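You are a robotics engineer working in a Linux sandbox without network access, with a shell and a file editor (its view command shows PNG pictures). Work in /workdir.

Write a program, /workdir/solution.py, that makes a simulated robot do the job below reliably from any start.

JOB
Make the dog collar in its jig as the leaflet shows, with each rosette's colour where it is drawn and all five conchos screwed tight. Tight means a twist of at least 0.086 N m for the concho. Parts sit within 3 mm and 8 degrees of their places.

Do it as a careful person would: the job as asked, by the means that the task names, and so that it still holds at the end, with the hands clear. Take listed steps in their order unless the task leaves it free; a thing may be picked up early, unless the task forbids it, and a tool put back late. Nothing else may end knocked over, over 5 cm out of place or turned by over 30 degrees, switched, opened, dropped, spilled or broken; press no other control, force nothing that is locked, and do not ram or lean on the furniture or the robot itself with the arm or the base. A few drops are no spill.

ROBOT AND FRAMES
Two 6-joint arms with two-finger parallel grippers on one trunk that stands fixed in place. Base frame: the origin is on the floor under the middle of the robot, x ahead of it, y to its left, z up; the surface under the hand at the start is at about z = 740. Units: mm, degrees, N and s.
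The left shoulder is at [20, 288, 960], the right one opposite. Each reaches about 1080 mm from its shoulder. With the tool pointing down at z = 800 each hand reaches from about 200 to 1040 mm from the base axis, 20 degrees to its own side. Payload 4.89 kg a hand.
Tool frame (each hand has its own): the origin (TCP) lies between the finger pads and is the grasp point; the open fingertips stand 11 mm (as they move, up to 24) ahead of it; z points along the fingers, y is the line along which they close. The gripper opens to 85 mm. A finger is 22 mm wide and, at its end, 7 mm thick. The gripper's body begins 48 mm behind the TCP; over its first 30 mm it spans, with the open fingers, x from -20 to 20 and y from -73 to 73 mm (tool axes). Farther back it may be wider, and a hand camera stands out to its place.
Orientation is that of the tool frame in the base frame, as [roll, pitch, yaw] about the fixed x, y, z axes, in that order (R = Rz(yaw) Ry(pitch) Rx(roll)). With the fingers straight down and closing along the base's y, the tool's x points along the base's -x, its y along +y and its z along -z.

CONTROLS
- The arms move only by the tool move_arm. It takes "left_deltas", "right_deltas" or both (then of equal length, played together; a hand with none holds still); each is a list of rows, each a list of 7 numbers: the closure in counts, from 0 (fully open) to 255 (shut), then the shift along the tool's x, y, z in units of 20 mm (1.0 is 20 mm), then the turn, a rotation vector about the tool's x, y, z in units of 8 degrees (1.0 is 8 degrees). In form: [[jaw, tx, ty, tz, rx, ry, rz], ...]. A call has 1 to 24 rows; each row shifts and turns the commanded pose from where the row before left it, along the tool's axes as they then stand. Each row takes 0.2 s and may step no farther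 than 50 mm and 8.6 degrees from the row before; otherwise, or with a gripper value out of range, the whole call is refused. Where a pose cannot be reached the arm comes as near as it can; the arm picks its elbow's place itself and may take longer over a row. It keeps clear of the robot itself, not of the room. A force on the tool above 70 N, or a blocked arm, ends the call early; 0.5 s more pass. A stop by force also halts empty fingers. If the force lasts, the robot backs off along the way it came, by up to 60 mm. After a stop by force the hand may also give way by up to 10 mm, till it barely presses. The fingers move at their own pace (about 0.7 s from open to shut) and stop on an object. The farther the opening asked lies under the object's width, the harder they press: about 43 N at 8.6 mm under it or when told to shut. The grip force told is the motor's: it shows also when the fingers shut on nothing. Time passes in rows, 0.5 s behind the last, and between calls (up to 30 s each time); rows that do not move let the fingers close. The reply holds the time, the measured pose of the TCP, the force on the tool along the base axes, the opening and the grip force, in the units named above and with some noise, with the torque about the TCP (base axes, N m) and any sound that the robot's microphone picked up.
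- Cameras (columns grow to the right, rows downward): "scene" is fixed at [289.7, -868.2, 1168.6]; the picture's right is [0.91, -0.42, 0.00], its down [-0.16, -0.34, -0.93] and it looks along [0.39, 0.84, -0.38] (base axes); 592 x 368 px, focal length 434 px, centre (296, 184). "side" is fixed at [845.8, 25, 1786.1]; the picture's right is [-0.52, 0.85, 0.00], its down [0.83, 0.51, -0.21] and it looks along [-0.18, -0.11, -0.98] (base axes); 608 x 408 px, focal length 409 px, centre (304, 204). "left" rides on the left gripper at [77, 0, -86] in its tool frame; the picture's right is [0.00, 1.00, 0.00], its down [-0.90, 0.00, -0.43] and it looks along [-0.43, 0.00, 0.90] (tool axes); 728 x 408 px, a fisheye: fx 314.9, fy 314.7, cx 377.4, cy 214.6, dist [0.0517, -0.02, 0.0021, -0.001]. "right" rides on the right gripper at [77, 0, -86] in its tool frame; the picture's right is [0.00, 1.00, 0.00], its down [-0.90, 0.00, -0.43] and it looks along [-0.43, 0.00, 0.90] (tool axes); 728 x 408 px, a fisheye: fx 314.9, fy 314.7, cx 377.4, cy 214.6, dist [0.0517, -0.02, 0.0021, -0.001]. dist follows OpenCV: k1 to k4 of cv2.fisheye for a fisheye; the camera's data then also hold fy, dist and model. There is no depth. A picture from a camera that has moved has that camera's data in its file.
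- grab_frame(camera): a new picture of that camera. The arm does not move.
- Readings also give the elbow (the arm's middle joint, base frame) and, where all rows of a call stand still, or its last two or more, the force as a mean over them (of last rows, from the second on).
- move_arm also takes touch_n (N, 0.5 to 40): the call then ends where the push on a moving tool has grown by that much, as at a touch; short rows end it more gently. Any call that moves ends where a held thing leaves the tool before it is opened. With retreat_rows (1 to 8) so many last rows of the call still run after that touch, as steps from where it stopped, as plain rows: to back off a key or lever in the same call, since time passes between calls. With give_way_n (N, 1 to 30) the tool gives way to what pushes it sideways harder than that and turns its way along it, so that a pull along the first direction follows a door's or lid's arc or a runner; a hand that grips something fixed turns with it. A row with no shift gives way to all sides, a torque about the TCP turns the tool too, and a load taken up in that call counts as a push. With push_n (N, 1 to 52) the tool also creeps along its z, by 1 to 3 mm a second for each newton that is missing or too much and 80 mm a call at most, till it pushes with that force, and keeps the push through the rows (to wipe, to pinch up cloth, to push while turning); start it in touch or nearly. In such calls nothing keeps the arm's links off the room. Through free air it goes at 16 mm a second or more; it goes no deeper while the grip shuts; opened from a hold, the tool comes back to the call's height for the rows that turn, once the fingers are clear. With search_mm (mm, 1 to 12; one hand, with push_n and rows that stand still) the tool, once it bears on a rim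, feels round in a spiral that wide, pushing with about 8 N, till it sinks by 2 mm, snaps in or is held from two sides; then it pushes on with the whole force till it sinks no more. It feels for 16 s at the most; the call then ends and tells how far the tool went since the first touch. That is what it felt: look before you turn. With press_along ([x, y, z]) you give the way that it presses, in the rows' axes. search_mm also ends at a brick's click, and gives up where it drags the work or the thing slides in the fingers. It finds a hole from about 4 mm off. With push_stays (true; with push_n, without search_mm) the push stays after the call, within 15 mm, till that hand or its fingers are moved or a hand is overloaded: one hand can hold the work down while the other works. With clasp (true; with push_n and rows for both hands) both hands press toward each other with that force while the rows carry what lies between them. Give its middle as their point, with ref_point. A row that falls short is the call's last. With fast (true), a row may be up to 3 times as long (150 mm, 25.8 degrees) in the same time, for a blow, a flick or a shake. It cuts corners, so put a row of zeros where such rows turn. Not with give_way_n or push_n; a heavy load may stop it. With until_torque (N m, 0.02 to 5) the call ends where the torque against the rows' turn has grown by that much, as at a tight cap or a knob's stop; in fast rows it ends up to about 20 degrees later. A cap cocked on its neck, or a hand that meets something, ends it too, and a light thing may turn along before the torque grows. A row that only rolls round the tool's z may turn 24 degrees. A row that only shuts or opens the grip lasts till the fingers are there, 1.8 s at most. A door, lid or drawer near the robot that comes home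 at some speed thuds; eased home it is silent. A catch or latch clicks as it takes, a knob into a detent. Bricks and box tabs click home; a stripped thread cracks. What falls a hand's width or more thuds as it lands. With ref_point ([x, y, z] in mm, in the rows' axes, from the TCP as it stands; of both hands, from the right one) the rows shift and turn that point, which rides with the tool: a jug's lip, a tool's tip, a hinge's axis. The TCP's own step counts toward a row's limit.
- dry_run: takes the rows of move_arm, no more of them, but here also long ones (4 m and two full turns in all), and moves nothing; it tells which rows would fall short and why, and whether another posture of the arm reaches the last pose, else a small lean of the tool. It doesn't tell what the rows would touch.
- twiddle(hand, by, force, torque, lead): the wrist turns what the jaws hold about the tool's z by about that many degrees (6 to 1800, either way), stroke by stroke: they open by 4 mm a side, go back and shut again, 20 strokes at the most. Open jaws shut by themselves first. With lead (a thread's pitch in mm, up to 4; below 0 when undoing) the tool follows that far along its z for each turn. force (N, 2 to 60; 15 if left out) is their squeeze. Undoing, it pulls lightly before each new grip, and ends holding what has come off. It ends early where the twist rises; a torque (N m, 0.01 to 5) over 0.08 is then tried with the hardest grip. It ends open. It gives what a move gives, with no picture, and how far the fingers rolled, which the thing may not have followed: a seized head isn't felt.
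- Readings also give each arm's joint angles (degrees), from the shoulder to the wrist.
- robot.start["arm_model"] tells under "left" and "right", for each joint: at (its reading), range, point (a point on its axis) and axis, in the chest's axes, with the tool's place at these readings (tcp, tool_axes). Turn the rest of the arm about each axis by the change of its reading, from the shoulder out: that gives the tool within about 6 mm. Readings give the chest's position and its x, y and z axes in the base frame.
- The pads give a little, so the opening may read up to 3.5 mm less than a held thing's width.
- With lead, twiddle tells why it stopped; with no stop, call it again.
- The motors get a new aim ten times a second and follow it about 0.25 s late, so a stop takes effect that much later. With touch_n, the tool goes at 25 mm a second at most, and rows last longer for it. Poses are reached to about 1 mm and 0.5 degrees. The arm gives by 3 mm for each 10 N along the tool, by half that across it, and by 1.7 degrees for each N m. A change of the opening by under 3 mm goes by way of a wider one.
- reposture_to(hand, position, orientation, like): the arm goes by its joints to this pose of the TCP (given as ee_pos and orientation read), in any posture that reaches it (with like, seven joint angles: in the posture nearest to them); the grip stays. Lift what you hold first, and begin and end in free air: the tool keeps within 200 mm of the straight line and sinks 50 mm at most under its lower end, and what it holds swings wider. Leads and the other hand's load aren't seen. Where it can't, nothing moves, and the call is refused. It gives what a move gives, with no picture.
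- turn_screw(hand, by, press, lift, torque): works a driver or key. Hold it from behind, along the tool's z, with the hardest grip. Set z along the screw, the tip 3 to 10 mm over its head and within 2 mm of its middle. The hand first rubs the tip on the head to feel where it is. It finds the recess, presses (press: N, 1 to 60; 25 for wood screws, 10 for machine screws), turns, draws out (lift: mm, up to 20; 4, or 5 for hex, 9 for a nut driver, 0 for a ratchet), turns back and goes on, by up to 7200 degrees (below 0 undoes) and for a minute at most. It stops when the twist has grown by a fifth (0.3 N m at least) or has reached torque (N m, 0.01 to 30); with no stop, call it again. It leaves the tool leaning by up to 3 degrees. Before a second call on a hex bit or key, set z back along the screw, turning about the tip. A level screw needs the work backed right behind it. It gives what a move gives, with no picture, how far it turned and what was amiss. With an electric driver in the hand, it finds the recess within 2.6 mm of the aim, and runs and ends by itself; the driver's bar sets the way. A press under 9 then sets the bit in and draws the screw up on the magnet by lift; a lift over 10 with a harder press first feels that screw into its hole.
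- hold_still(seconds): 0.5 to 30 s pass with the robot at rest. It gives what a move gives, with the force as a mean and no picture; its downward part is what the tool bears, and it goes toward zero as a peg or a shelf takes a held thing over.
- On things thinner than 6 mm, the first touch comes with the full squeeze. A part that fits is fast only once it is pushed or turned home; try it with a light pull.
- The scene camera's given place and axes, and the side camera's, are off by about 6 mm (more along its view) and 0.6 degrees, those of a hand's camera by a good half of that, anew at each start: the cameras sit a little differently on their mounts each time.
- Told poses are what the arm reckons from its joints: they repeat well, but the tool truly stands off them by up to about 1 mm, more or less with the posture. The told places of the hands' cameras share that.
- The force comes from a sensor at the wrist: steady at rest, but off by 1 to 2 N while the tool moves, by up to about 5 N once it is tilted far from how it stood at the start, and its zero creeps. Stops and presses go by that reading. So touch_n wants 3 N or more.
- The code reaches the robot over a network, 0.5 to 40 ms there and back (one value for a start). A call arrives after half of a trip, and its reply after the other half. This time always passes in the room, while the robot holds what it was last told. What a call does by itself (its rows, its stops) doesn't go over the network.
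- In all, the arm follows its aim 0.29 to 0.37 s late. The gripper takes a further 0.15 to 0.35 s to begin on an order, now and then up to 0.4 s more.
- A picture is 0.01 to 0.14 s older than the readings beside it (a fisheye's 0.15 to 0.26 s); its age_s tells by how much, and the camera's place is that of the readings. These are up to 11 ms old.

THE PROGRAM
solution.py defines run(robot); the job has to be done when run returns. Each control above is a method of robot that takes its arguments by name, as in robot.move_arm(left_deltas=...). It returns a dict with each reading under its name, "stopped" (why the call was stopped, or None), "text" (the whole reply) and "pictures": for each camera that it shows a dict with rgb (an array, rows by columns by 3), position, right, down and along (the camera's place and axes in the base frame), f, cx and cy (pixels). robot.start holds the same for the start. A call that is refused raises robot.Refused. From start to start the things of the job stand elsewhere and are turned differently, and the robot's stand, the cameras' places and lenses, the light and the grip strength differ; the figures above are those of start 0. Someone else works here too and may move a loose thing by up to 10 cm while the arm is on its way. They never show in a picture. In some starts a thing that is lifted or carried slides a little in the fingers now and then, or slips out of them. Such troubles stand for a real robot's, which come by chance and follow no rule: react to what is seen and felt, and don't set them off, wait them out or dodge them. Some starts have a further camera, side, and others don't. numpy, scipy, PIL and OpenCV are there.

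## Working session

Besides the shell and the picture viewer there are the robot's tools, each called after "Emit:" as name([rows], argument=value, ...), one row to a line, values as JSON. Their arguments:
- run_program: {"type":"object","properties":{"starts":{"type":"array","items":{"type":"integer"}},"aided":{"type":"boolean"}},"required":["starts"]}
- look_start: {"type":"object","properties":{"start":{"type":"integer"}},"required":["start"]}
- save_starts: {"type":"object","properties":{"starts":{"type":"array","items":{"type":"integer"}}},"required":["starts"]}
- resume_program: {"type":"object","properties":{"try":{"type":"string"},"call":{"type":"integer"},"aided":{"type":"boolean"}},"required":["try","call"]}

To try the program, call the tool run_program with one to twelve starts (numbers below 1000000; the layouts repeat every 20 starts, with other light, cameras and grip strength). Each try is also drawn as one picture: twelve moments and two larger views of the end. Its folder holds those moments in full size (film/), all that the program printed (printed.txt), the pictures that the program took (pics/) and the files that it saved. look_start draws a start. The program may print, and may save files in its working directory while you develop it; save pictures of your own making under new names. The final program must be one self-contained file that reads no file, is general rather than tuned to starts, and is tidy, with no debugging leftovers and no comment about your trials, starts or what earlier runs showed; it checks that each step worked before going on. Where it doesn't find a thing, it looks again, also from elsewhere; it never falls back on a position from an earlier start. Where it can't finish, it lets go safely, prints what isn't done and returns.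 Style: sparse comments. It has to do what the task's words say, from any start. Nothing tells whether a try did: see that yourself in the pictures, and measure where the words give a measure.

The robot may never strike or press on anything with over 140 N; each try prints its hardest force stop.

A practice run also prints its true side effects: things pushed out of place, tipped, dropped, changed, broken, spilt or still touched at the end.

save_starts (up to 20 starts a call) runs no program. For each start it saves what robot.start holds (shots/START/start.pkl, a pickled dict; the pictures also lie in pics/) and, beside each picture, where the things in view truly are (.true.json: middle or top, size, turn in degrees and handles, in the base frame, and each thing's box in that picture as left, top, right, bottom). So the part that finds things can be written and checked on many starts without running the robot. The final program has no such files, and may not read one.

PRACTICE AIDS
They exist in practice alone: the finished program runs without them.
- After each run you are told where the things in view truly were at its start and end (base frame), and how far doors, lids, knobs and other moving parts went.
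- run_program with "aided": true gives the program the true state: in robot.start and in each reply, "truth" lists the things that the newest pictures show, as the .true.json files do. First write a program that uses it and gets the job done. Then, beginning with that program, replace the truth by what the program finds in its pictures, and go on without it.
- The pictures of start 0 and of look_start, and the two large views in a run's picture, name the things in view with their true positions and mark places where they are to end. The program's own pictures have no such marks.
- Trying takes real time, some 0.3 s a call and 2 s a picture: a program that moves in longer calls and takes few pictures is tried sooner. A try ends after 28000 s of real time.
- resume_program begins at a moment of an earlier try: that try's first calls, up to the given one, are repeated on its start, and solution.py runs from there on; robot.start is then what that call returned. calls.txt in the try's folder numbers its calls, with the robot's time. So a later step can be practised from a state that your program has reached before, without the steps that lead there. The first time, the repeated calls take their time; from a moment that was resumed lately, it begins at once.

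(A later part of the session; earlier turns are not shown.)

Emit:
run_program(starts=[0,2,4,18,5,10,14,9], aided=true)

```text
start 0: the program ran to its end; ended at 183 s after 154 calls; force stops 0; side effects: none; picture: runs/010_start0/film.png
truly, at the start (base frame, mm): face strap middle [720.0, -45.0, 764.0], turned -90.0 degrees; inlay strip middle [780.0, -45.0, 763.0], turned -90.0 degrees; large rosette middle [750.0, 285.0, 763.0], turned -90.0 degrees; large rosette middle [675.0, -305.0, 763.0], turned -90.0 degrees; large rosette middle [605.0, 285.0, 763.0], turned -90.0 degrees; large rosette middle [675.0, -375.0, 763.0], turned -90.0 degrees; large rosette middle [675.0, 215.0, 763.0], turned -90.0 degrees; small rosette middle [605.0, -305.0, 762.0], turned -90.0 degrees; small rosette middle [605.0, 215.0, 762.0], turned -90.0 degrees; small rosette middle [750.0, -375.0, 762.0], turned -90.0 degrees; small rosette middle [675.0, 285.0, 762.0], turned -90.0 degrees; small rosette middle [605.0, -375.0, 762.0], turned -90.0 degrees; concho middle [837.0, 43.0, 745.0], turned 65.0 degrees; concho middle [845.0, -52.0, 745.0], turned -22.0 degrees; concho middle [808.0, 260.0, 757.0], turned 165.0 degrees; concho middle [902.0, -242.0, 745.0], turned 18.0 degrees
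truly, at the end (base frame, mm): face strap middle [720.0, -45.0, 764.0], turned -90.0 degrees; inlay strip middle [780.0, -45.0, 763.0], turned -90.0 degrees; large rosette middle [750.0, 285.0, 763.0], turned -90.0 degrees; large rosette middle [675.0, -305.0, 763.0], turned -90.0 degrees; large rosette middle [605.0, 285.0, 763.0], turned -90.0 degrees; large rosette middle [675.0, -375.0, 763.0], turned -90.0 degrees; large rosette middle [675.0, 215.0, 763.0], turned -90.0 degrees; small rosette middle [605.0, -305.0, 762.0], turned -90.0 degrees; small rosette middle [605.0, 215.0, 762.0], turned -90.0 degrees; small rosette middle [750.0, -375.0, 762.0], turned -90.0 degrees; small rosette middle [675.0, 285.0, 762.0], turned -90.0 degrees; small rosette middle [605.0, -375.0, 762.0], turned -90.0 degrees; concho middle [837.0, 43.0, 745.0], turned 65.0 degrees; concho middle [730.0, 141.0, 757.0], turned 113.0 degrees; concho middle [808.0, 260.0, 757.0], turned 165.0 degrees; concho middle [902.0, -242.0, 745.0], turned 18.0 degrees
calib left 26 [ 3.74  0.5  -0.61 -0.03  0.25  0.03] 0.23971791477408133 [0.28 1.32 0.59]
grip left [844.9 -51.  766.5] [ 179.6    0.1 -180. ] open 20.4 grip 42.9 F [ 0.1 -0.5  0.1] T [0.05 0.   0.  ] t 60.2 []
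put left [730.3 146.2 778.7] [-179.8    0.2   90.2] open 20.4 grip 43.1 F [ 0.6 -0.3  1.1] T [0.03 0.06 0.02] t 68.8 ["stopped in row 7 (left hand): the force on the tool changed by as much as was asked; the commanded pose now lies on the row's line, as far along as the tool got"]
([730.0, 145.0, 757.0], -113.0, 180)
reach left [729.8 160.4 777.8] [180.   34.7  89.8] open 30.3 grip 0.1 F [0.7 1.6 0.9] T [-0.17  0.07 -0.05] t 76.6 ["stopped in row 7 (left hand): the force on the tool changed by as much as was asked; the commanded pose now lies on the row's line, as far along as the tool got"]
grip left [729.8 160.5 778.3] [180.   34.7  89.7] open 20.4 grip 42.2 F [0.8 1.4 2.4] T [-0.17  0.13 -0.09] t 79.0 []
rel [-0.2   0.55 24.61]
turned left [729.4 125.8 786.2] [179.7 -54.7  89.8] open 20.4 grip 42.3 F [-0.5 -2.  -0.8] T [ 0.32 -0.07 -0.03] t 83.4 []
stood left [730.  126.7 777.5] [179.6 -55.   90.3] open 20.4 grip 43.4 F [-0.2 -2.2  0.3] T [ 0.36 -0.1  -0.05] t 86.4 ["stopped in row 8 (left hand): the force on the tool changed by as much as was asked; the commanded pose now lies on the row's line, as far along as the tool got"]
c [ 0.34  0.42 11.54]
([730.0, 148.0, 762.0], -179.0, 90)
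([730.0, 147.0, 762.0], 176.0, 88)
grip left [730.  146.6 780.6] [-179.9    0.    90. ] open 20.4 grip 42.9 F [ 0.1 -0.1  0.6] T [ 0.03 -0.01 -0.01] t 105.5 []
turned left [729.7 131.8 784.6] [179.8 -49.8  90. ] open 20.4 grip 43.3 F [-0.1 -1.9 -1.1] T [ 0.31 -0.05  0.  ] t 107.9 []
down left [729.9 132.3 776.1] [179.9 -49.8  89.9] open 20.4 grip 43.2 F [-0.6 -2.1 -0.1] T [ 0.35 -0.09 -0.08] t 110.7 ["stopped in row 7 (left hand): the force on the tool changed by as much as was asked; the commanded pose now lies on the row's line, as far along as the tool got"]
c [-0.01  0.09 12.12]
([730.0, 141.0, 757.0], 113.0, 0)
calib right 26 [-3.05 -2.73 -3.61 -0.03  0.29 -0.11] 0.18125288839150072 [-0.14  0.74  0.33]

start 2: the program ran to its end; ended at 167 s after 138 calls; force stops 0; side effects: none; picture: runs/010_start2/film.png
truly, at the start (base frame, mm): face strap middle [620.0, -45.0, 764.0], turned -90.0 degrees; inlay strip middle [680.0, -45.0, 763.0], turned -90.0 degrees; large rosette middle [650.0, 285.0, 763.0], turned -90.0 degrees; large rosette middle [575.0, -305.0, 763.0], turned -90.0 degrees; large rosette middle [505.0, 285.0, 763.0], turned -90.0 degrees; large rosette middle [575.0, -375.0, 763.0], turned -90.0 degrees; large rosette middle [575.0, 215.0, 763.0], turned -90.0 degrees; small rosette middle [505.0, -305.0, 762.0], turned -90.0 degrees; small rosette middle [505.0, 215.0, 762.0], turned -90.0 degrees; small rosette middle [650.0, -375.0, 762.0], turned -90.0 degrees; small rosette middle [575.0, 285.0, 762.0], turned -90.0 degrees; small rosette middle [505.0, -375.0, 762.0], turned -90.0 degrees; concho middle [728.0, 220.0, 745.0], turned 122.0 degrees; concho middle [749.0, -45.0, 745.0], turned 9.0 degrees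; concho middle [439.0, 98.0, 745.0], turned 104.0 degrees; concho middle [773.0, -165.0, 745.0], turned -72.0 degrees
truly, at the end (base frame, mm): face strap middle [620.0, -45.0, 764.0], turned -90.0 degrees; inlay strip middle [680.0, -45.0, 763.0], turned -90.0 degrees; large rosette middle [650.0, 285.0, 763.0], turned -90.0 degrees; large rosette middle [575.0, -305.0, 763.0], turned -90.0 degrees; large rosette middle [505.0, 285.0, 763.0], turned -90.0 degrees; large rosette middle [575.0, -375.0, 763.0], turned -90.0 degrees; large rosette middle [575.0, 215.0, 763.0], turned -90.0 degrees; small rosette middle [505.0, -305.0, 762.0], turned -90.0 degrees; small rosette middle [505.0, 215.0, 762.0], turned -90.0 degrees; small rosette middle [650.0, -375.0, 762.0], turned -90.0 degrees; small rosette middle [575.0, 285.0, 762.0], turned -90.0 degrees; small rosette middle [505.0, -375.0, 762.0], turned -90.0 degrees; concho middle [728.0, 220.0, 745.0], turned 122.0 degrees; concho middle [749.0, -45.0, 745.0], turned 9.0 degrees; concho middle [629.0, 141.0, 757.0], turned -24.0 degrees; concho middle [773.0, -165.0, 745.0], turned -72.0 degrees
calib left 26 [-0.37  2.98  8.59 -0.34 -0.04  0.04] 0.19584655364655013 [-0.78  2.1  -0.16]
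grip left [438.7  99.9 765.3] [-179.8   -0.2  180. ] open 20.4 grip 20.8 F [ 0.6 -0.9 -0.3] T [0.1  0.08 0.02] t 63.6 []
put left [629.6 147.3 777.2] [179.9   0.3  90. ] open 20.4 grip 21.1 F [ 0.5  0.1 -0.7] T [-0.03  0.1   0.01] t 72.2 ["stopped in row 7 (left hand): the force on the tool changed by as much as was asked; the commanded pose now lies on the row's line, as far along as the tool got"]
([630.0, 147.0, 757.0], 23.0, 180)
reach left [629.2 160.7 776.8] [-179.9   34.8   90.1] open 29.6 grip 0.1 F [ 0.  -1.5  1. ] T [0.17 0.   0.07] t 79.6 ["stopped in row 7 (left hand): the force on the tool changed by as much as was asked; the commanded pose now lies on the row's line, as far along as the tool got"]
grip left [629.2 160.8 777.3] [-179.9   34.7   90.1] open 20.4 grip 20.8 F [ 0.  -1.8  1. ] T [0.27 0.   0.06] t 81.6 []
rel [ 0.12  0.04 24.07]
turned left [629.5 127.5 785.7] [179.8 -54.8  90.3] open 20.4 grip 20.8 F [-0.3  2.7 -0.6] T [-0.15 -0.03 -0.04] t 85.9 []
stood left [629.6 127.6 775.5] [179.9 -54.9  90.3] open 20.4 grip 20.5 F [-0.7  3.2 -0.4] T [-0.11 -0.1  -0.09] t 89.1 ["stopped in row 9 (left hand): the force on the tool changed by as much as was asked; the commanded pose now lies on the row's line, as far along as the tool got"]
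c [ 0.36  0.27 10.82]
([630.0, 148.0, 762.0], 0.0, 90)
([630.0, 148.0, 762.0], -1.0, 88)
grip left [629.4 147.1 780.1] [179.8  -0.1  90.1] open 20.4 grip 20.9 F [ 0.  -0.2 -0.1] T [ 0.02 -0.01  0.01] t 107.6 []
turned left [629.8 131.6 783.7] [179.9 -49.8  90.1] open 20.4 grip 20.8 F [-0.5  2.8 -0.9] T [-0.17 -0.08 -0.08] t 110.0 []
down left [629.2 132.1 775.4] [179.8 -49.8  90.1] open 20.4 grip 20.6 F [-0.5  3.5  0.2] T [-0.22 -0.05 -0.06] t 112.5 ["stopped in row 6 (left hand): the force on the tool changed by as much as was asked; the commanded pose now lies on the row's line, as far along as the tool got"]
c [-0.23 -0.54 12.19]
([629.0, 141.0, 757.0], -24.0, 0)
calib right 26 [ 0.31  1.49 -4.85 -0.53  0.24  0.19] 0.144818460642622 [-0.08  1.1   1.14]

start 4: the program ran to its end; ended at 112 s after 98 calls; force stops 0; side effects: none; picture: runs/010_start4/film.png
truly, at the start (base frame, mm): face strap middle [620.0, 55.0, 764.0], turned -90.0 degrees; inlay strip middle [680.0, 55.0, 763.0], turned -90.0 degrees; large rosette middle [650.0, 385.0, 763.0], turned -90.0 degrees; large rosette middle [575.0, -205.0, 763.0], turned -90.0 degrees; large rosette middle [505.0, 385.0, 763.0], turned -90.0 degrees; large rosette middle [575.0, -275.0, 763.0], turned -90.0 degrees; large rosette middle [575.0, 315.0, 763.0], turned -90.0 degrees; small rosette middle [505.0, -205.0, 762.0], turned -90.0 degrees; small rosette middle [505.0, 315.0, 762.0], turned -90.0 degrees; small rosette middle [650.0, -275.0, 762.0], turned -90.0 degrees; small rosette middle [575.0, 385.0, 762.0], turned -90.0 degrees; small rosette middle [505.0, -275.0, 762.0], turned -90.0 degrees; concho middle [410.0, 189.0, 745.0], turned -51.0 degrees; concho middle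 [739.0, 358.0, 745.0], turned -117.0 degrees; concho middle [683.0, 432.0, 751.0], turned -11.0 degrees; concho middle [626.0, -210.0, 757.0], turned -161.0 degrees
truly, at the end (base frame, mm): face strap middle [620.0, 55.0, 764.0], turned -90.0 degrees; inlay strip middle [680.0, 55.0, 763.0], turned -90.0 degrees; large rosette middle [650.0, 385.0, 763.0], turned -90.0 degrees; large rosette middle [575.0, -205.0, 763.0], turned -90.0 degrees; large rosette middle [505.0, 385.0, 763.0], turned -90.0 degrees; large rosette middle [575.0, -275.0, 763.0], turned -90.0 degrees; large rosette middle [575.0, 315.0, 763.0], turned -90.0 degrees; small rosette middle [505.0, -205.0, 762.0], turned -90.0 degrees; small rosette middle [505.0, 315.0, 762.0], turned -90.0 degrees; small rosette middle [650.0, -275.0, 762.0], turned -90.0 degrees; small rosette middle [575.0, 385.0, 762.0], turned -90.0 degrees; small rosette middle [505.0, -275.0, 762.0], turned -90.0 degrees; concho middle [410.0, 189.0, 745.0], turned -51.0 degrees; concho middle [739.0, 358.0, 745.0], turned -117.0 degrees; concho middle [683.0, 432.0, 751.0], turned -11.0 degrees; concho middle [626.0, -210.0, 757.0], turned -161.0 degrees
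calib left 26 [ 3.52 -0.2   2.8  -0.32  0.2  -0.21] 0.18609157052640526 [-1.39  1.19  0.02]
calib right 26 [ 0.93  1.03 -8.96 -0.23 -0.52 -0.1 ] 0.152013769261047 [-1.38  0.56 -0.35]

start 18: the program ran to its end; ended at 115 s after 98 calls; force stops 0; side effects: none; picture: runs/010_start18/film.png
truly, at the start (base frame, mm): face strap middle [620.0, 105.0, 764.0], turned -90.0 degrees; inlay strip middle [680.0, 105.0, 763.0], turned -90.0 degrees; large rosette middle [650.0, 435.0, 763.0], turned -90.0 degrees; large rosette middle [575.0, -155.0, 763.0], turned -90.0 degrees; large rosette middle [505.0, 435.0, 763.0], turned -90.0 degrees; large rosette middle [575.0, -225.0, 763.0], turned -90.0 degrees; large rosette middle [575.0, 365.0, 763.0], turned -90.0 degrees; small rosette middle [505.0, -155.0, 762.0], turned -90.0 degrees; small rosette middle [505.0, 365.0, 762.0], turned -90.0 degrees; small rosette middle [650.0, -225.0, 762.0], turned -90.0 degrees; small rosette middle [575.0, 435.0, 762.0], turned -90.0 degrees; small rosette middle [505.0, -225.0, 762.0], turned -90.0 degrees; concho middle [745.0, 284.0, 745.0], turned -170.0 degrees; concho middle [460.0, 532.0, 745.0], turned -60.0 degrees; concho middle [741.0, 466.0, 745.0], turned -79.0 degrees; concho middle [721.0, -164.0, 751.0], turned 180.0 degrees
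truly, at the end (base frame, mm): face strap middle [620.0, 105.0, 764.0], turned -90.0 degrees; inlay strip middle [680.0, 105.0, 763.0], turned -90.0 degrees; large rosette middle [650.0, 435.0, 763.0], turned -90.0 degrees; large rosette middle [575.0, -155.0, 763.0], turned -90.0 degrees; large rosette middle [505.0, 435.0, 763.0], turned -90.0 degrees; large rosette middle [575.0, -225.0, 763.0], turned -90.0 degrees; large rosette middle [575.0, 365.0, 763.0], turned -90.0 degrees; small rosette middle [505.0, -155.0, 762.0], turned -90.0 degrees; small rosette middle [505.0, 365.0, 762.0], turned -90.0 degrees; small rosette middle [650.0, -225.0, 762.0], turned -90.0 degrees; small rosette middle [575.0, 435.0, 762.0], turned -90.0 degrees; small rosette middle [505.0, -225.0, 762.0], turned -90.0 degrees; concho middle [745.0, 284.0, 745.0], turned -170.0 degrees; concho middle [460.0, 532.0, 745.0], turned -60.0 degrees; concho middle [741.0, 466.0, 745.0], turned -79.0 degrees; concho middle [721.0, -164.0, 751.0], turned 180.0 degrees
calib left 26 [-0.19  1.22 -0.44 -0.11  0.4  -0.22] 0.1915999640314902 [-1.18 -0.24  1.1 ]
calib right 26 [-0.26  0.5   6.76 -0.02 -0.31 -0.45] 0.10201348198257275 [-1.    0.3   0.86]

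start 5: the program ran to its end; ended at 120 s after 98 calls; force stops 0; side effects: none; picture: runs/010_start5/film.png
truly, at the start (base frame, mm): face strap middle [620.0, -45.0, 764.0], turned -90.0 degrees; inlay strip middle [680.0, -45.0, 763.0], turned -90.0 degrees; large rosette middle [650.0, 285.0, 763.0], turned -90.0 degrees; large rosette middle [575.0, -305.0, 763.0], turned -90.0 degrees; large rosette middle [505.0, 285.0, 763.0], turned -90.0 degrees; large rosette middle [575.0, -375.0, 763.0], turned -90.0 degrees; large rosette middle [575.0, 215.0, 763.0], turned -90.0 degrees; small rosette middle [505.0, -305.0, 762.0], turned -90.0 degrees; small rosette middle [505.0, 215.0, 762.0], turned -90.0 degrees; small rosette middle [650.0, -375.0, 762.0], turned -90.0 degrees; small rosette middle [575.0, 285.0, 762.0], turned -90.0 degrees; small rosette middle [505.0, -375.0, 762.0], turned -90.0 degrees; concho middle [484.0, 96.0, 757.0], turned -43.0 degrees; concho middle [490.0, -67.0, 757.0], turned -63.0 degrees; concho middle [577.0, -161.0, 757.0], turned -96.0 degrees; concho middle [749.0, -154.0, 745.0], turned -166.0 degrees
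truly, at the end (base frame, mm): face strap middle [620.0, -45.0, 764.0], turned -90.0 degrees; inlay strip middle [680.0, -45.0, 763.0], turned -90.0 degrees; large rosette middle [650.0, 285.0, 763.0], turned -90.0 degrees; large rosette middle [575.0, -305.0, 763.0], turned -90.0 degrees; large rosette middle [505.0, 285.0, 763.0], turned -90.0 degrees; large rosette middle [575.0, -375.0, 763.0], turned -90.0 degrees; large rosette middle [575.0, 215.0, 763.0], turned -90.0 degrees; small rosette middle [505.0, -305.0, 762.0], turned -90.0 degrees; small rosette middle [505.0, 215.0, 762.0], turned -90.0 degrees; small rosette middle [650.0, -375.0, 762.0], turned -90.0 degrees; small rosette middle [575.0, 285.0, 762.0], turned -90.0 degrees; small rosette middle [505.0, -375.0, 762.0], turned -90.0 degrees; concho middle [484.0, 96.0, 757.0], turned -43.0 degrees; concho middle [490.0, -67.0, 757.0], turned -63.0 degrees; concho middle [577.0, -161.0, 757.0], turned -96.0 degrees; concho middle [749.0, -154.0, 745.0], turned -166.0 degrees
calib left 26 [-1.55  4.2  -3.    0.12  0.47 -0.27] 0.13261457068280147 [ 0.09 -0.88  0.81]
calib right 26 [1.12 2.33 0.74 0.17 0.1  0.11] 0.17853619707067825 [-0.31 -0.08  0.85]

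start 10: the program ran to its end; ended at 175 s after 146 calls; force stops 0; side effects: none; picture: runs/010_start10/film.png
truly, at the start (base frame, mm): face strap middle [570.0, 55.0, 764.0], turned -90.0 degrees; inlay strip middle [630.0, 55.0, 763.0], turned -90.0 degrees; large rosette middle [600.0, 385.0, 763.0], turned -90.0 degrees; large rosette middle [525.0, -205.0, 763.0], turned -90.0 degrees; large rosette middle [455.0, 385.0, 763.0], turned -90.0 degrees; large rosette middle [525.0, -275.0, 763.0], turned -90.0 degrees; large rosette middle [525.0, 315.0, 763.0], turned -90.0 degrees; small rosette middle [455.0, -205.0, 762.0], turned -90.0 degrees; small rosette middle [455.0, 315.0, 762.0], turned -90.0 degrees; small rosette middle [600.0, -275.0, 762.0], turned -90.0 degrees; small rosette middle [525.0, 385.0, 762.0], turned -90.0 degrees; small rosette middle [455.0, -275.0, 762.0], turned -90.0 degrees; concho middle [691.0, 110.0, 745.0], turned -70.0 degrees; concho middle [364.0, -46.0, 745.0], turned 153.0 degrees; concho middle [708.0, 258.0, 745.0], turned 101.0 degrees; concho middle [679.0, -357.0, 745.0], turned 56.0 degrees
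truly, at the end (base frame, mm): face strap middle [570.0, 55.0, 764.0], turned -90.0 degrees; inlay strip middle [630.0, 55.0, 763.0], turned -90.0 degrees; large rosette middle [600.0, 385.0, 763.0], turned -90.0 degrees; large rosette middle [525.0, -205.0, 763.0], turned -90.0 degrees; large rosette middle [455.0, 385.0, 763.0], turned -90.0 degrees; large rosette middle [525.0, -275.0, 763.0], turned -90.0 degrees; large rosette middle [525.0, 315.0, 763.0], turned -90.0 degrees; small rosette middle [455.0, -205.0, 762.0], turned -90.0 degrees; small rosette middle [455.0, 315.0, 762.0], turned -90.0 degrees; small rosette middle [600.0, -275.0, 762.0], turned -90.0 degrees; small rosette middle [525.0, 385.0, 762.0], turned -90.0 degrees; small rosette middle [455.0, -275.0, 762.0], turned -90.0 degrees; concho middle [581.0, 236.0, 757.0], turned 152.0 degrees; concho middle [364.0, -46.0, 745.0], turned 153.0 degrees; concho middle [708.0, 258.0, 745.0], turned 101.0 degrees; concho middle [679.0, -357.0, 745.0], turned 56.0 degrees
calib left 26 [ 2.91  2.76  2.55 -0.33  0.2   0.  ] 0.1295351006059042 [ 0.57 -0.98  1.16]
grip left [692.1 108.7 766.7] [-179.9    0.   179.9] open 20.4 grip 22.7 F [0.  0.3 1.9] T [-0.04  0.    0.02] t 53.7 []
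put left [580.5 244.  778.7] [179.8   0.   89.9] open 20.4 grip 22.9 F [-0.2  0.4  1.6] T [-0.07 -0.03  0.01] t 61.8 ["stopped in row 5 (left hand): the force on the tool changed by as much as was asked; the commanded pose now lies on the row's line, as far along as the tool got"]
([581.0, 245.0, 757.0], -158.0, 180)
reach left [581.  257.4 777.4] [180.   35.   90.1] open 29.7 grip 0.0 F [ 0.8 -0.5  2.8] T [ 0.25  0.09 -0.06] t 69.5 ["stopped in row 7 (left hand): the force on the tool changed by as much as was asked; the commanded pose now lies on the row's line, as far along as the tool got"]
grip left [581.  257.5 777.9] [180.   35.   90.1] open 20.4 grip 23.4 F [ 1.1 -0.1  2.3] T [ 0.15  0.1  -0.08] t 71.7 []
rel [-0.06 -0.46 23.41]
turned left [580.7 225.1 786. ] [-179.8  -54.9   89.8] open 20.4 grip 22.7 F [-0.6 -0.2 -2.3] T [ 0.28  0.   -0.06] t 76.0 []
stood left [580.6 225.1 775.2] [-179.8  -54.8   89.9] open 20.4 grip 22.6 F [ 0.   0.5 -1.4] T [ 0.23  0.   -0.05] t 80.0 ["stopped in row 12 (left hand): the force on the tool changed by as much as was asked; the commanded pose now lies on the row's line, as far along as the tool got"]
c [-0.47  0.17  9.39]
([580.0, 247.0, 762.0], -180.0, 90)
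([580.0, 246.0, 762.0], 179.0, 88)
grip left [580.8 243.7 781.2] [-179.9    0.1   89.9] open 20.4 grip 23.3 F [-0.9  0.6  0.1] T [-0.07 -0.11  0.01] t 98.9 []
turned left [581.1 229.3 784.2] [-179.9  -50.    90. ] open 20.4 grip 23.4 F [-0.3 -0.2 -2.4] T [ 0.26  0.02 -0.03] t 101.2 []
down left [581.3 229.4 775.9] [-179.8  -49.9   90. ] open 20.4 grip 22.6 F [-0.7  0.1 -0.9] T [ 0.16 -0.03 -0.06] t 103.7 ["stopped in row 6 (left hand): the force on the tool changed by as much as was asked; the commanded pose now lies on the row's line, as far along as the tool got"]
c [ 0.47 -0.06 11.84]
([581.0, 236.0, 757.0], 152.0, 0)
calib right 26 [ 1.39 -1.49  1.56 -0.1   0.3  -0.05] 0.17599200307914944 [ 1.25 -0.78  1.09]

start 14: the program ran to its end; ended at 119 s after 98 calls; force stops 0; side effects: none; picture: runs/010_start14/film.png
truly, at the start (base frame, mm): face strap middle [670.0, -45.0, 764.0], turned -90.0 degrees; inlay strip middle [730.0, -45.0, 763.0], turned -90.0 degrees; large rosette middle [700.0, 285.0, 763.0], turned -90.0 degrees; large rosette middle [625.0, -305.0, 763.0], turned -90.0 degrees; large rosette middle [555.0, 285.0, 763.0], turned -90.0 degrees; large rosette middle [625.0, -375.0, 763.0], turned -90.0 degrees; large rosette middle [625.0, 215.0, 763.0], turned -90.0 degrees; small rosette middle [555.0, -305.0, 762.0], turned -90.0 degrees; small rosette middle [555.0, 215.0, 762.0], turned -90.0 degrees; small rosette middle [700.0, -375.0, 762.0], turned -90.0 degrees; small rosette middle [625.0, 285.0, 762.0], turned -90.0 degrees; small rosette middle [555.0, -375.0, 762.0], turned -90.0 degrees; concho middle [537.0, -47.0, 757.0], turned 41.0 degrees; concho middle [493.0, 234.0, 745.0], turned 174.0 degrees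; concho middle [545.0, 81.0, 757.0], turned 86.0 degrees; concho middle [634.0, -466.0, 745.0], turned -60.0 degrees
truly, at the end (base frame, mm): face strap middle [670.0, -45.0, 764.0], turned -90.0 degrees; inlay strip middle [730.0, -45.0, 763.0], turned -90.0 degrees; large rosette middle [700.0, 285.0, 763.0], turned -90.0 degrees; large rosette middle [625.0, -305.0, 763.0], turned -90.0 degrees; large rosette middle [555.0, 285.0, 763.0], turned -90.0 degrees; large rosette middle [625.0, -375.0, 763.0], turned -90.0 degrees; large rosette middle [625.0, 215.0, 763.0], turned -90.0 degrees; small rosette middle [555.0, -305.0, 762.0], turned -90.0 degrees; small rosette middle [555.0, 215.0, 762.0], turned -90.0 degrees; small rosette middle [700.0, -375.0, 762.0], turned -90.0 degrees; small rosette middle [625.0, 285.0, 762.0], turned -90.0 degrees; small rosette middle [555.0, -375.0, 762.0], turned -90.0 degrees; concho middle [537.0, -47.0, 757.0], turned 41.0 degrees; concho middle [493.0, 234.0, 745.0], turned 174.0 degrees; concho middle [545.0, 81.0, 757.0], turned 86.0 degrees; concho middle [634.0, -466.0, 745.0], turned -60.0 degrees
calib left 26 [ 1.8   1.77  1.77 -0.02 -0.   -0.49] 0.13361837447474154 [-1.1  -0.3   0.93]
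calib right 26 [-6.42  2.48 -4.32 -0.02  0.28 -0.34] 0.11744427177136196 [-0.46 -0.06  1.  ]

start 9: the program ran to its end; ended at 124 s after 98 calls; force stops 0; side effects: none; picture: runs/010_start9/film.png
truly, at the start (base frame, mm): face strap middle [520.0, 105.0, 764.0], turned -90.0 degrees; inlay strip middle [580.0, 105.0, 763.0], turned -90.0 degrees; large rosette middle [550.0, 435.0, 763.0], turned -90.0 degrees; large rosette middle [475.0, -155.0, 763.0], turned -90.0 degrees; large rosette middle [405.0, 435.0, 763.0], turned -90.0 degrees; large rosette middle [475.0, -225.0, 763.0], turned -90.0 degrees; large rosette middle [475.0, 365.0, 763.0], turned -90.0 degrees; small rosette middle [405.0, -155.0, 762.0], turned -90.0 degrees; small rosette middle [405.0, 365.0, 762.0], turned -90.0 degrees; small rosette middle [550.0, -225.0, 762.0], turned -90.0 degrees; small rosette middle [475.0, 435.0, 762.0], turned -90.0 degrees; small rosette middle [405.0, -225.0, 762.0], turned -90.0 degrees; concho middle [489.0, 306.0, 757.0], turned -33.0 degrees; concho middle [343.0, 419.0, 745.0], turned -21.0 degrees; concho middle [466.0, 519.0, 745.0], turned -113.0 degrees; concho middle [389.0, 109.0, 757.0], turned -176.0 degrees
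truly, at the end (base frame, mm): face strap middle [520.0, 105.0, 764.0], turned -90.0 degrees; inlay strip middle [580.0, 105.0, 763.0], turned -90.0 degrees; large rosette middle [550.0, 435.0, 763.0], turned -90.0 degrees; large rosette middle [475.0, -155.0, 763.0], turned -90.0 degrees; large rosette middle [405.0, 435.0, 763.0], turned -90.0 degrees; large rosette middle [475.0, -225.0, 763.0], turned -90.0 degrees; large rosette middle [475.0, 365.0, 763.0], turned -90.0 degrees; small rosette middle [405.0, -155.0, 762.0], turned -90.0 degrees; small rosette middle [405.0, 365.0, 762.0], turned -90.0 degrees; small rosette middle [550.0, -225.0, 762.0], turned -90.0 degrees; small rosette middle [475.0, 435.0, 762.0], turned -90.0 degrees; small rosette middle [405.0, -225.0, 762.0], turned -90.0 degrees; concho middle [489.0, 306.0, 757.0], turned -33.0 degrees; concho middle [343.0, 419.0, 745.0], turned -21.0 degrees; concho middle [466.0, 519.0, 745.0], turned -113.0 degrees; concho middle [389.0, 109.0, 757.0], turned -176.0 degrees
calib left 26 [-2.19  0.38 -0.36  0.37  0.35  0.03] 0.1550771790115391 [0.89 1.13 0.84]
calib right 26 [-4.33  0.21  1.74 -0.23  0.13 -0.02] 0.09575334175576401 [0.59 0.54 0.06]
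```

```bash
cd /workdir; ls -la --time-style=full-iso runs/010*/log.pkl; for s in 0 2 10; do cut -c1-170 runs/010_start$s/printed.txt; done
```

```text
-rw-r--r-- 1 agent agent 24076378 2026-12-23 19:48:55.424177031 +0000 runs/010_start0/log.pkl
-rw-r--r-- 1 agent agent 22292971 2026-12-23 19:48:03.552179247 +0000 runs/010_start10/log.pkl
-rw-r--r-- 1 agent agent 15159595 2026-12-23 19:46:10.412184081 +0000 runs/010_start14/log.pkl
-rw-r--r-- 1 agent agent 15159583 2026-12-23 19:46:15.848183848 +0000 runs/010_start18/log.pkl
-rw-r--r-- 1 agent agent 20509552 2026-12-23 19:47:47.864179917 +0000 runs/010_start2/log.pkl
-rw-r--r-- 1 agent agent 15159583 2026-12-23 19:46:57.804182056 +0000 runs/010_start4/log.pkl
-rw-r--r-- 1 agent agent 15159607 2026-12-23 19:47:02.368181861 +0000 runs/010_start5/log.pkl
-rw-r--r-- 1 agent agent 15159571 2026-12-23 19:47:01.904181881 +0000 runs/010_start9/log.pkl
calib left 26 [ 3.74  0.5  -0.61 -0.03  0.25  0.03] 0.23971791477408133 [0.28 1.32 0.59]
grip left [844.9 -51.  766.5] [ 179.6    0.1 -180. ] open 20.4 grip 42.9 F [ 0.1 -0.5  0.1] T [0.05 0.   0.  ] t 60.2 []
put left [730.3 146.2 778.7] [-179.8    0.2   90.2] open 20.4 grip 43.1 F [ 0.6 -0.3  1.1] T [0.03 0.06 0.02] t 68.8 ["stopped in row 7 (left hand): the force on the tool
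([730.0, 145.0, 757.0], -113.0, 180)
reach left [729.8 160.4 777.8] [180.   34.7  89.8] open 30.3 grip 0.1 F [0.7 1.6 0.9] T [-0.17  0.07 -0.05] t 76.6 ["stopped in row 7 (left hand): the force on the tool c
grip left [729.8 160.5 778.3] [180.   34.7  89.7] open 20.4 grip 42.2 F [0.8 1.4 2.4] T [-0.17  0.13 -0.09] t 79.0 []
rel [-0.2   0.55 24.61]
turned left [729.4 125.8 786.2] [179.7 -54.7  89.8] open 20.4 grip 42.3 F [-0.5 -2.  -0.8] T [ 0.32 -0.07 -0.03] t 83.4 []
stood left [730.  126.7 777.5] [179.6 -55.   90.3] open 20.4 grip 43.4 F [-0.2 -2.2  0.3] T [ 0.36 -0.1  -0.05] t 86.4 ["stopped in row 8 (left hand): the force on the to
c [ 0.34  0.42 11.54]
([730.0, 148.0, 762.0], -179.0, 90)
([730.0, 147.0, 762.0], 176.0, 88)
grip left [730.  146.6 780.6] [-179.9    0.    90. ] open 20.4 grip 42.9 F [ 0.1 -0.1  0.6] T [ 0.03 -0.01 -0.01] t 105.5 []
turned left [729.7 131.8 784.6] [179.8 -49.8  90. ] open 20.4 grip 43.3 F [-0.1 -1.9 -1.1] T [ 0.31 -0.05  0.  ] t 107.9 []
down left [729.9 132.3 776.1] [179.9 -49.8  89.9] open 20.4 grip 43.2 F [-0.6 -2.1 -0.1] T [ 0.35 -0.09 -0.08] t 110.7 ["stopped in row 7 (left hand): the force on the to
c [-0.01  0.09 12.12]
([730.0, 141.0, 757.0], 113.0, 0)
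calib right 26 [-3.05 -2.73 -3.61 -0.03  0.29 -0.11] 0.18125288839150072 [-0.14  0.74  0.33]
calib left 26 [-0.37  2.98  8.59 -0.34 -0.04  0.04] 0.19584655364655013 [-0.78  2.1  -0.16]
grip left [438.7  99.9 765.3] [-179.8   -0.2  180. ] open 20.4 grip 20.8 F [ 0.6 -0.9 -0.3] T [0.1  0.08 0.02] t 63.6 []
put left [629.6 147.3 777.2] [179.9   0.3  90. ] open 20.4 grip 21.1 F [ 0.5  0.1 -0.7] T [-0.03  0.1   0.01] t 72.2 ["stopped in row 7 (left hand): the force on the tool
([630.0, 147.0, 757.0], 23.0, 180)
reach left [629.2 160.7 776.8] [-179.9   34.8   90.1] open 29.6 grip 0.1 F [ 0.  -1.5  1. ] T [0.17 0.   0.07] t 79.6 ["stopped in row 7 (left hand): the force on the too
grip left [629.2 160.8 777.3] [-179.9   34.7   90.1] open 20.4 grip 20.8 F [ 0.  -1.8  1. ] T [0.27 0.   0.06] t 81.6 []
rel [ 0.12  0.04 24.07]
turned left [629.5 127.5 785.7] [179.8 -54.8  90.3] open 20.4 grip 20.8 F [-0.3  2.7 -0.6] T [-0.15 -0.03 -0.04] t 85.9 []
stood left [629.6 127.6 775.5] [179.9 -54.9  90.3] open 20.4 grip 20.5 F [-0.7  3.2 -0.4] T [-0.11 -0.1  -0.09] t 89.1 ["stopped in row 9 (left hand): the force on the to
c [ 0.36  0.27 10.82]
([630.0, 148.0, 762.0], 0.0, 90)
([630.0, 148.0, 762.0], -1.0, 88)
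grip left [629.4 147.1 780.1] [179.8  -0.1  90.1] open 20.4 grip 20.9 F [ 0.  -0.2 -0.1] T [ 0.02 -0.01  0.01] t 107.6 []
turned left [629.8 131.6 783.7] [179.9 -49.8  90.1] open 20.4 grip 20.8 F [-0.5  2.8 -0.9] T [-0.17 -0.08 -0.08] t 110.0 []
down left [629.2 132.1 775.4] [179.8 -49.8  90.1] open 20.4 grip 20.6 F [-0.5  3.5  0.2] T [-0.22 -0.05 -0.06] t 112.5 ["stopped in row 6 (left hand): the force on the to
c [-0.23 -0.54 12.19]
([629.0, 141.0, 757.0], -24.0, 0)
calib right 26 [ 0.31  1.49 -4.85 -0.53  0.24  0.19] 0.144818460642622 [-0.08  1.1   1.14]
calib left 26 [ 2.91  2.76  2.55 -0.33  0.2   0.  ] 0.1295351006059042 [ 0.57 -0.98  1.16]
grip left [692.1 108.7 766.7] [-179.9    0.   179.9] open 20.4 grip 22.7 F [0.  0.3 1.9] T [-0.04  0.    0.02] t 53.7 []
put left [580.5 244.  778.7] [179.8   0.   89.9] open 20.4 grip 22.9 F [-0.2  0.4  1.6] T [-0.07 -0.03  0.01] t 61.8 ["stopped in row 5 (left hand): the force on the tool
([581.0, 245.0, 757.0], -158.0, 180)
reach left [581.  257.4 777.4] [180.   35.   90.1] open 29.7 grip 0.0 F [ 0.8 -0.5  2.8] T [ 0.25  0.09 -0.06] t 69.5 ["stopped in row 7 (left hand): the force on the too
grip left [581.  257.5 777.9] [180.   35.   90.1] open 20.4 grip 23.4 F [ 1.1 -0.1  2.3] T [ 0.15  0.1  -0.08] t 71.7 []
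rel [-0.06 -0.46 23.41]
turned left [580.7 225.1 786. ] [-179.8  -54.9   89.8] open 20.4 grip 22.7 F [-0.6 -0.2 -2.3] T [ 0.28  0.   -0.06] t 76.0 []
stood left [580.6 225.1 775.2] [-179.8  -54.8   89.9] open 20.4 grip 22.6 F [ 0.   0.5 -1.4] T [ 0.23  0.   -0.05] t 80.0 ["stopped in row 12 (left hand): the force on th
c [-0.47  0.17  9.39]
([580.0, 247.0, 762.0], -180.0, 90)
([580.0, 246.0, 762.0], 179.0, 88)
grip left [580.8 243.7 781.2] [-179.9    0.1   89.9] open 20.4 grip 23.3 F [-0.9  0.6  0.1] T [-0.07 -0.11  0.01] t 98.9 []
turned left [581.1 229.3 784.2] [-179.9  -50.    90. ] open 20.4 grip 23.4 F [-0.3 -0.2 -2.4] T [ 0.26  0.02 -0.03] t 101.2 []
down left [581.3 229.4 775.9] [-179.8  -49.9   90. ] open 20.4 grip 22.6 F [-0.7  0.1 -0.9] T [ 0.16 -0.03 -0.06] t 103.7 ["stopped in row 6 (left hand): the force on the
c [ 0.47 -0.06 11.84]
([581.0, 236.0, 757.0], 152.0, 0)
calib right 26 [ 1.39 -1.49  1.56 -0.1   0.3  -0.05] 0.17599200307914944 [ 1.25 -0.78  1.09]
```

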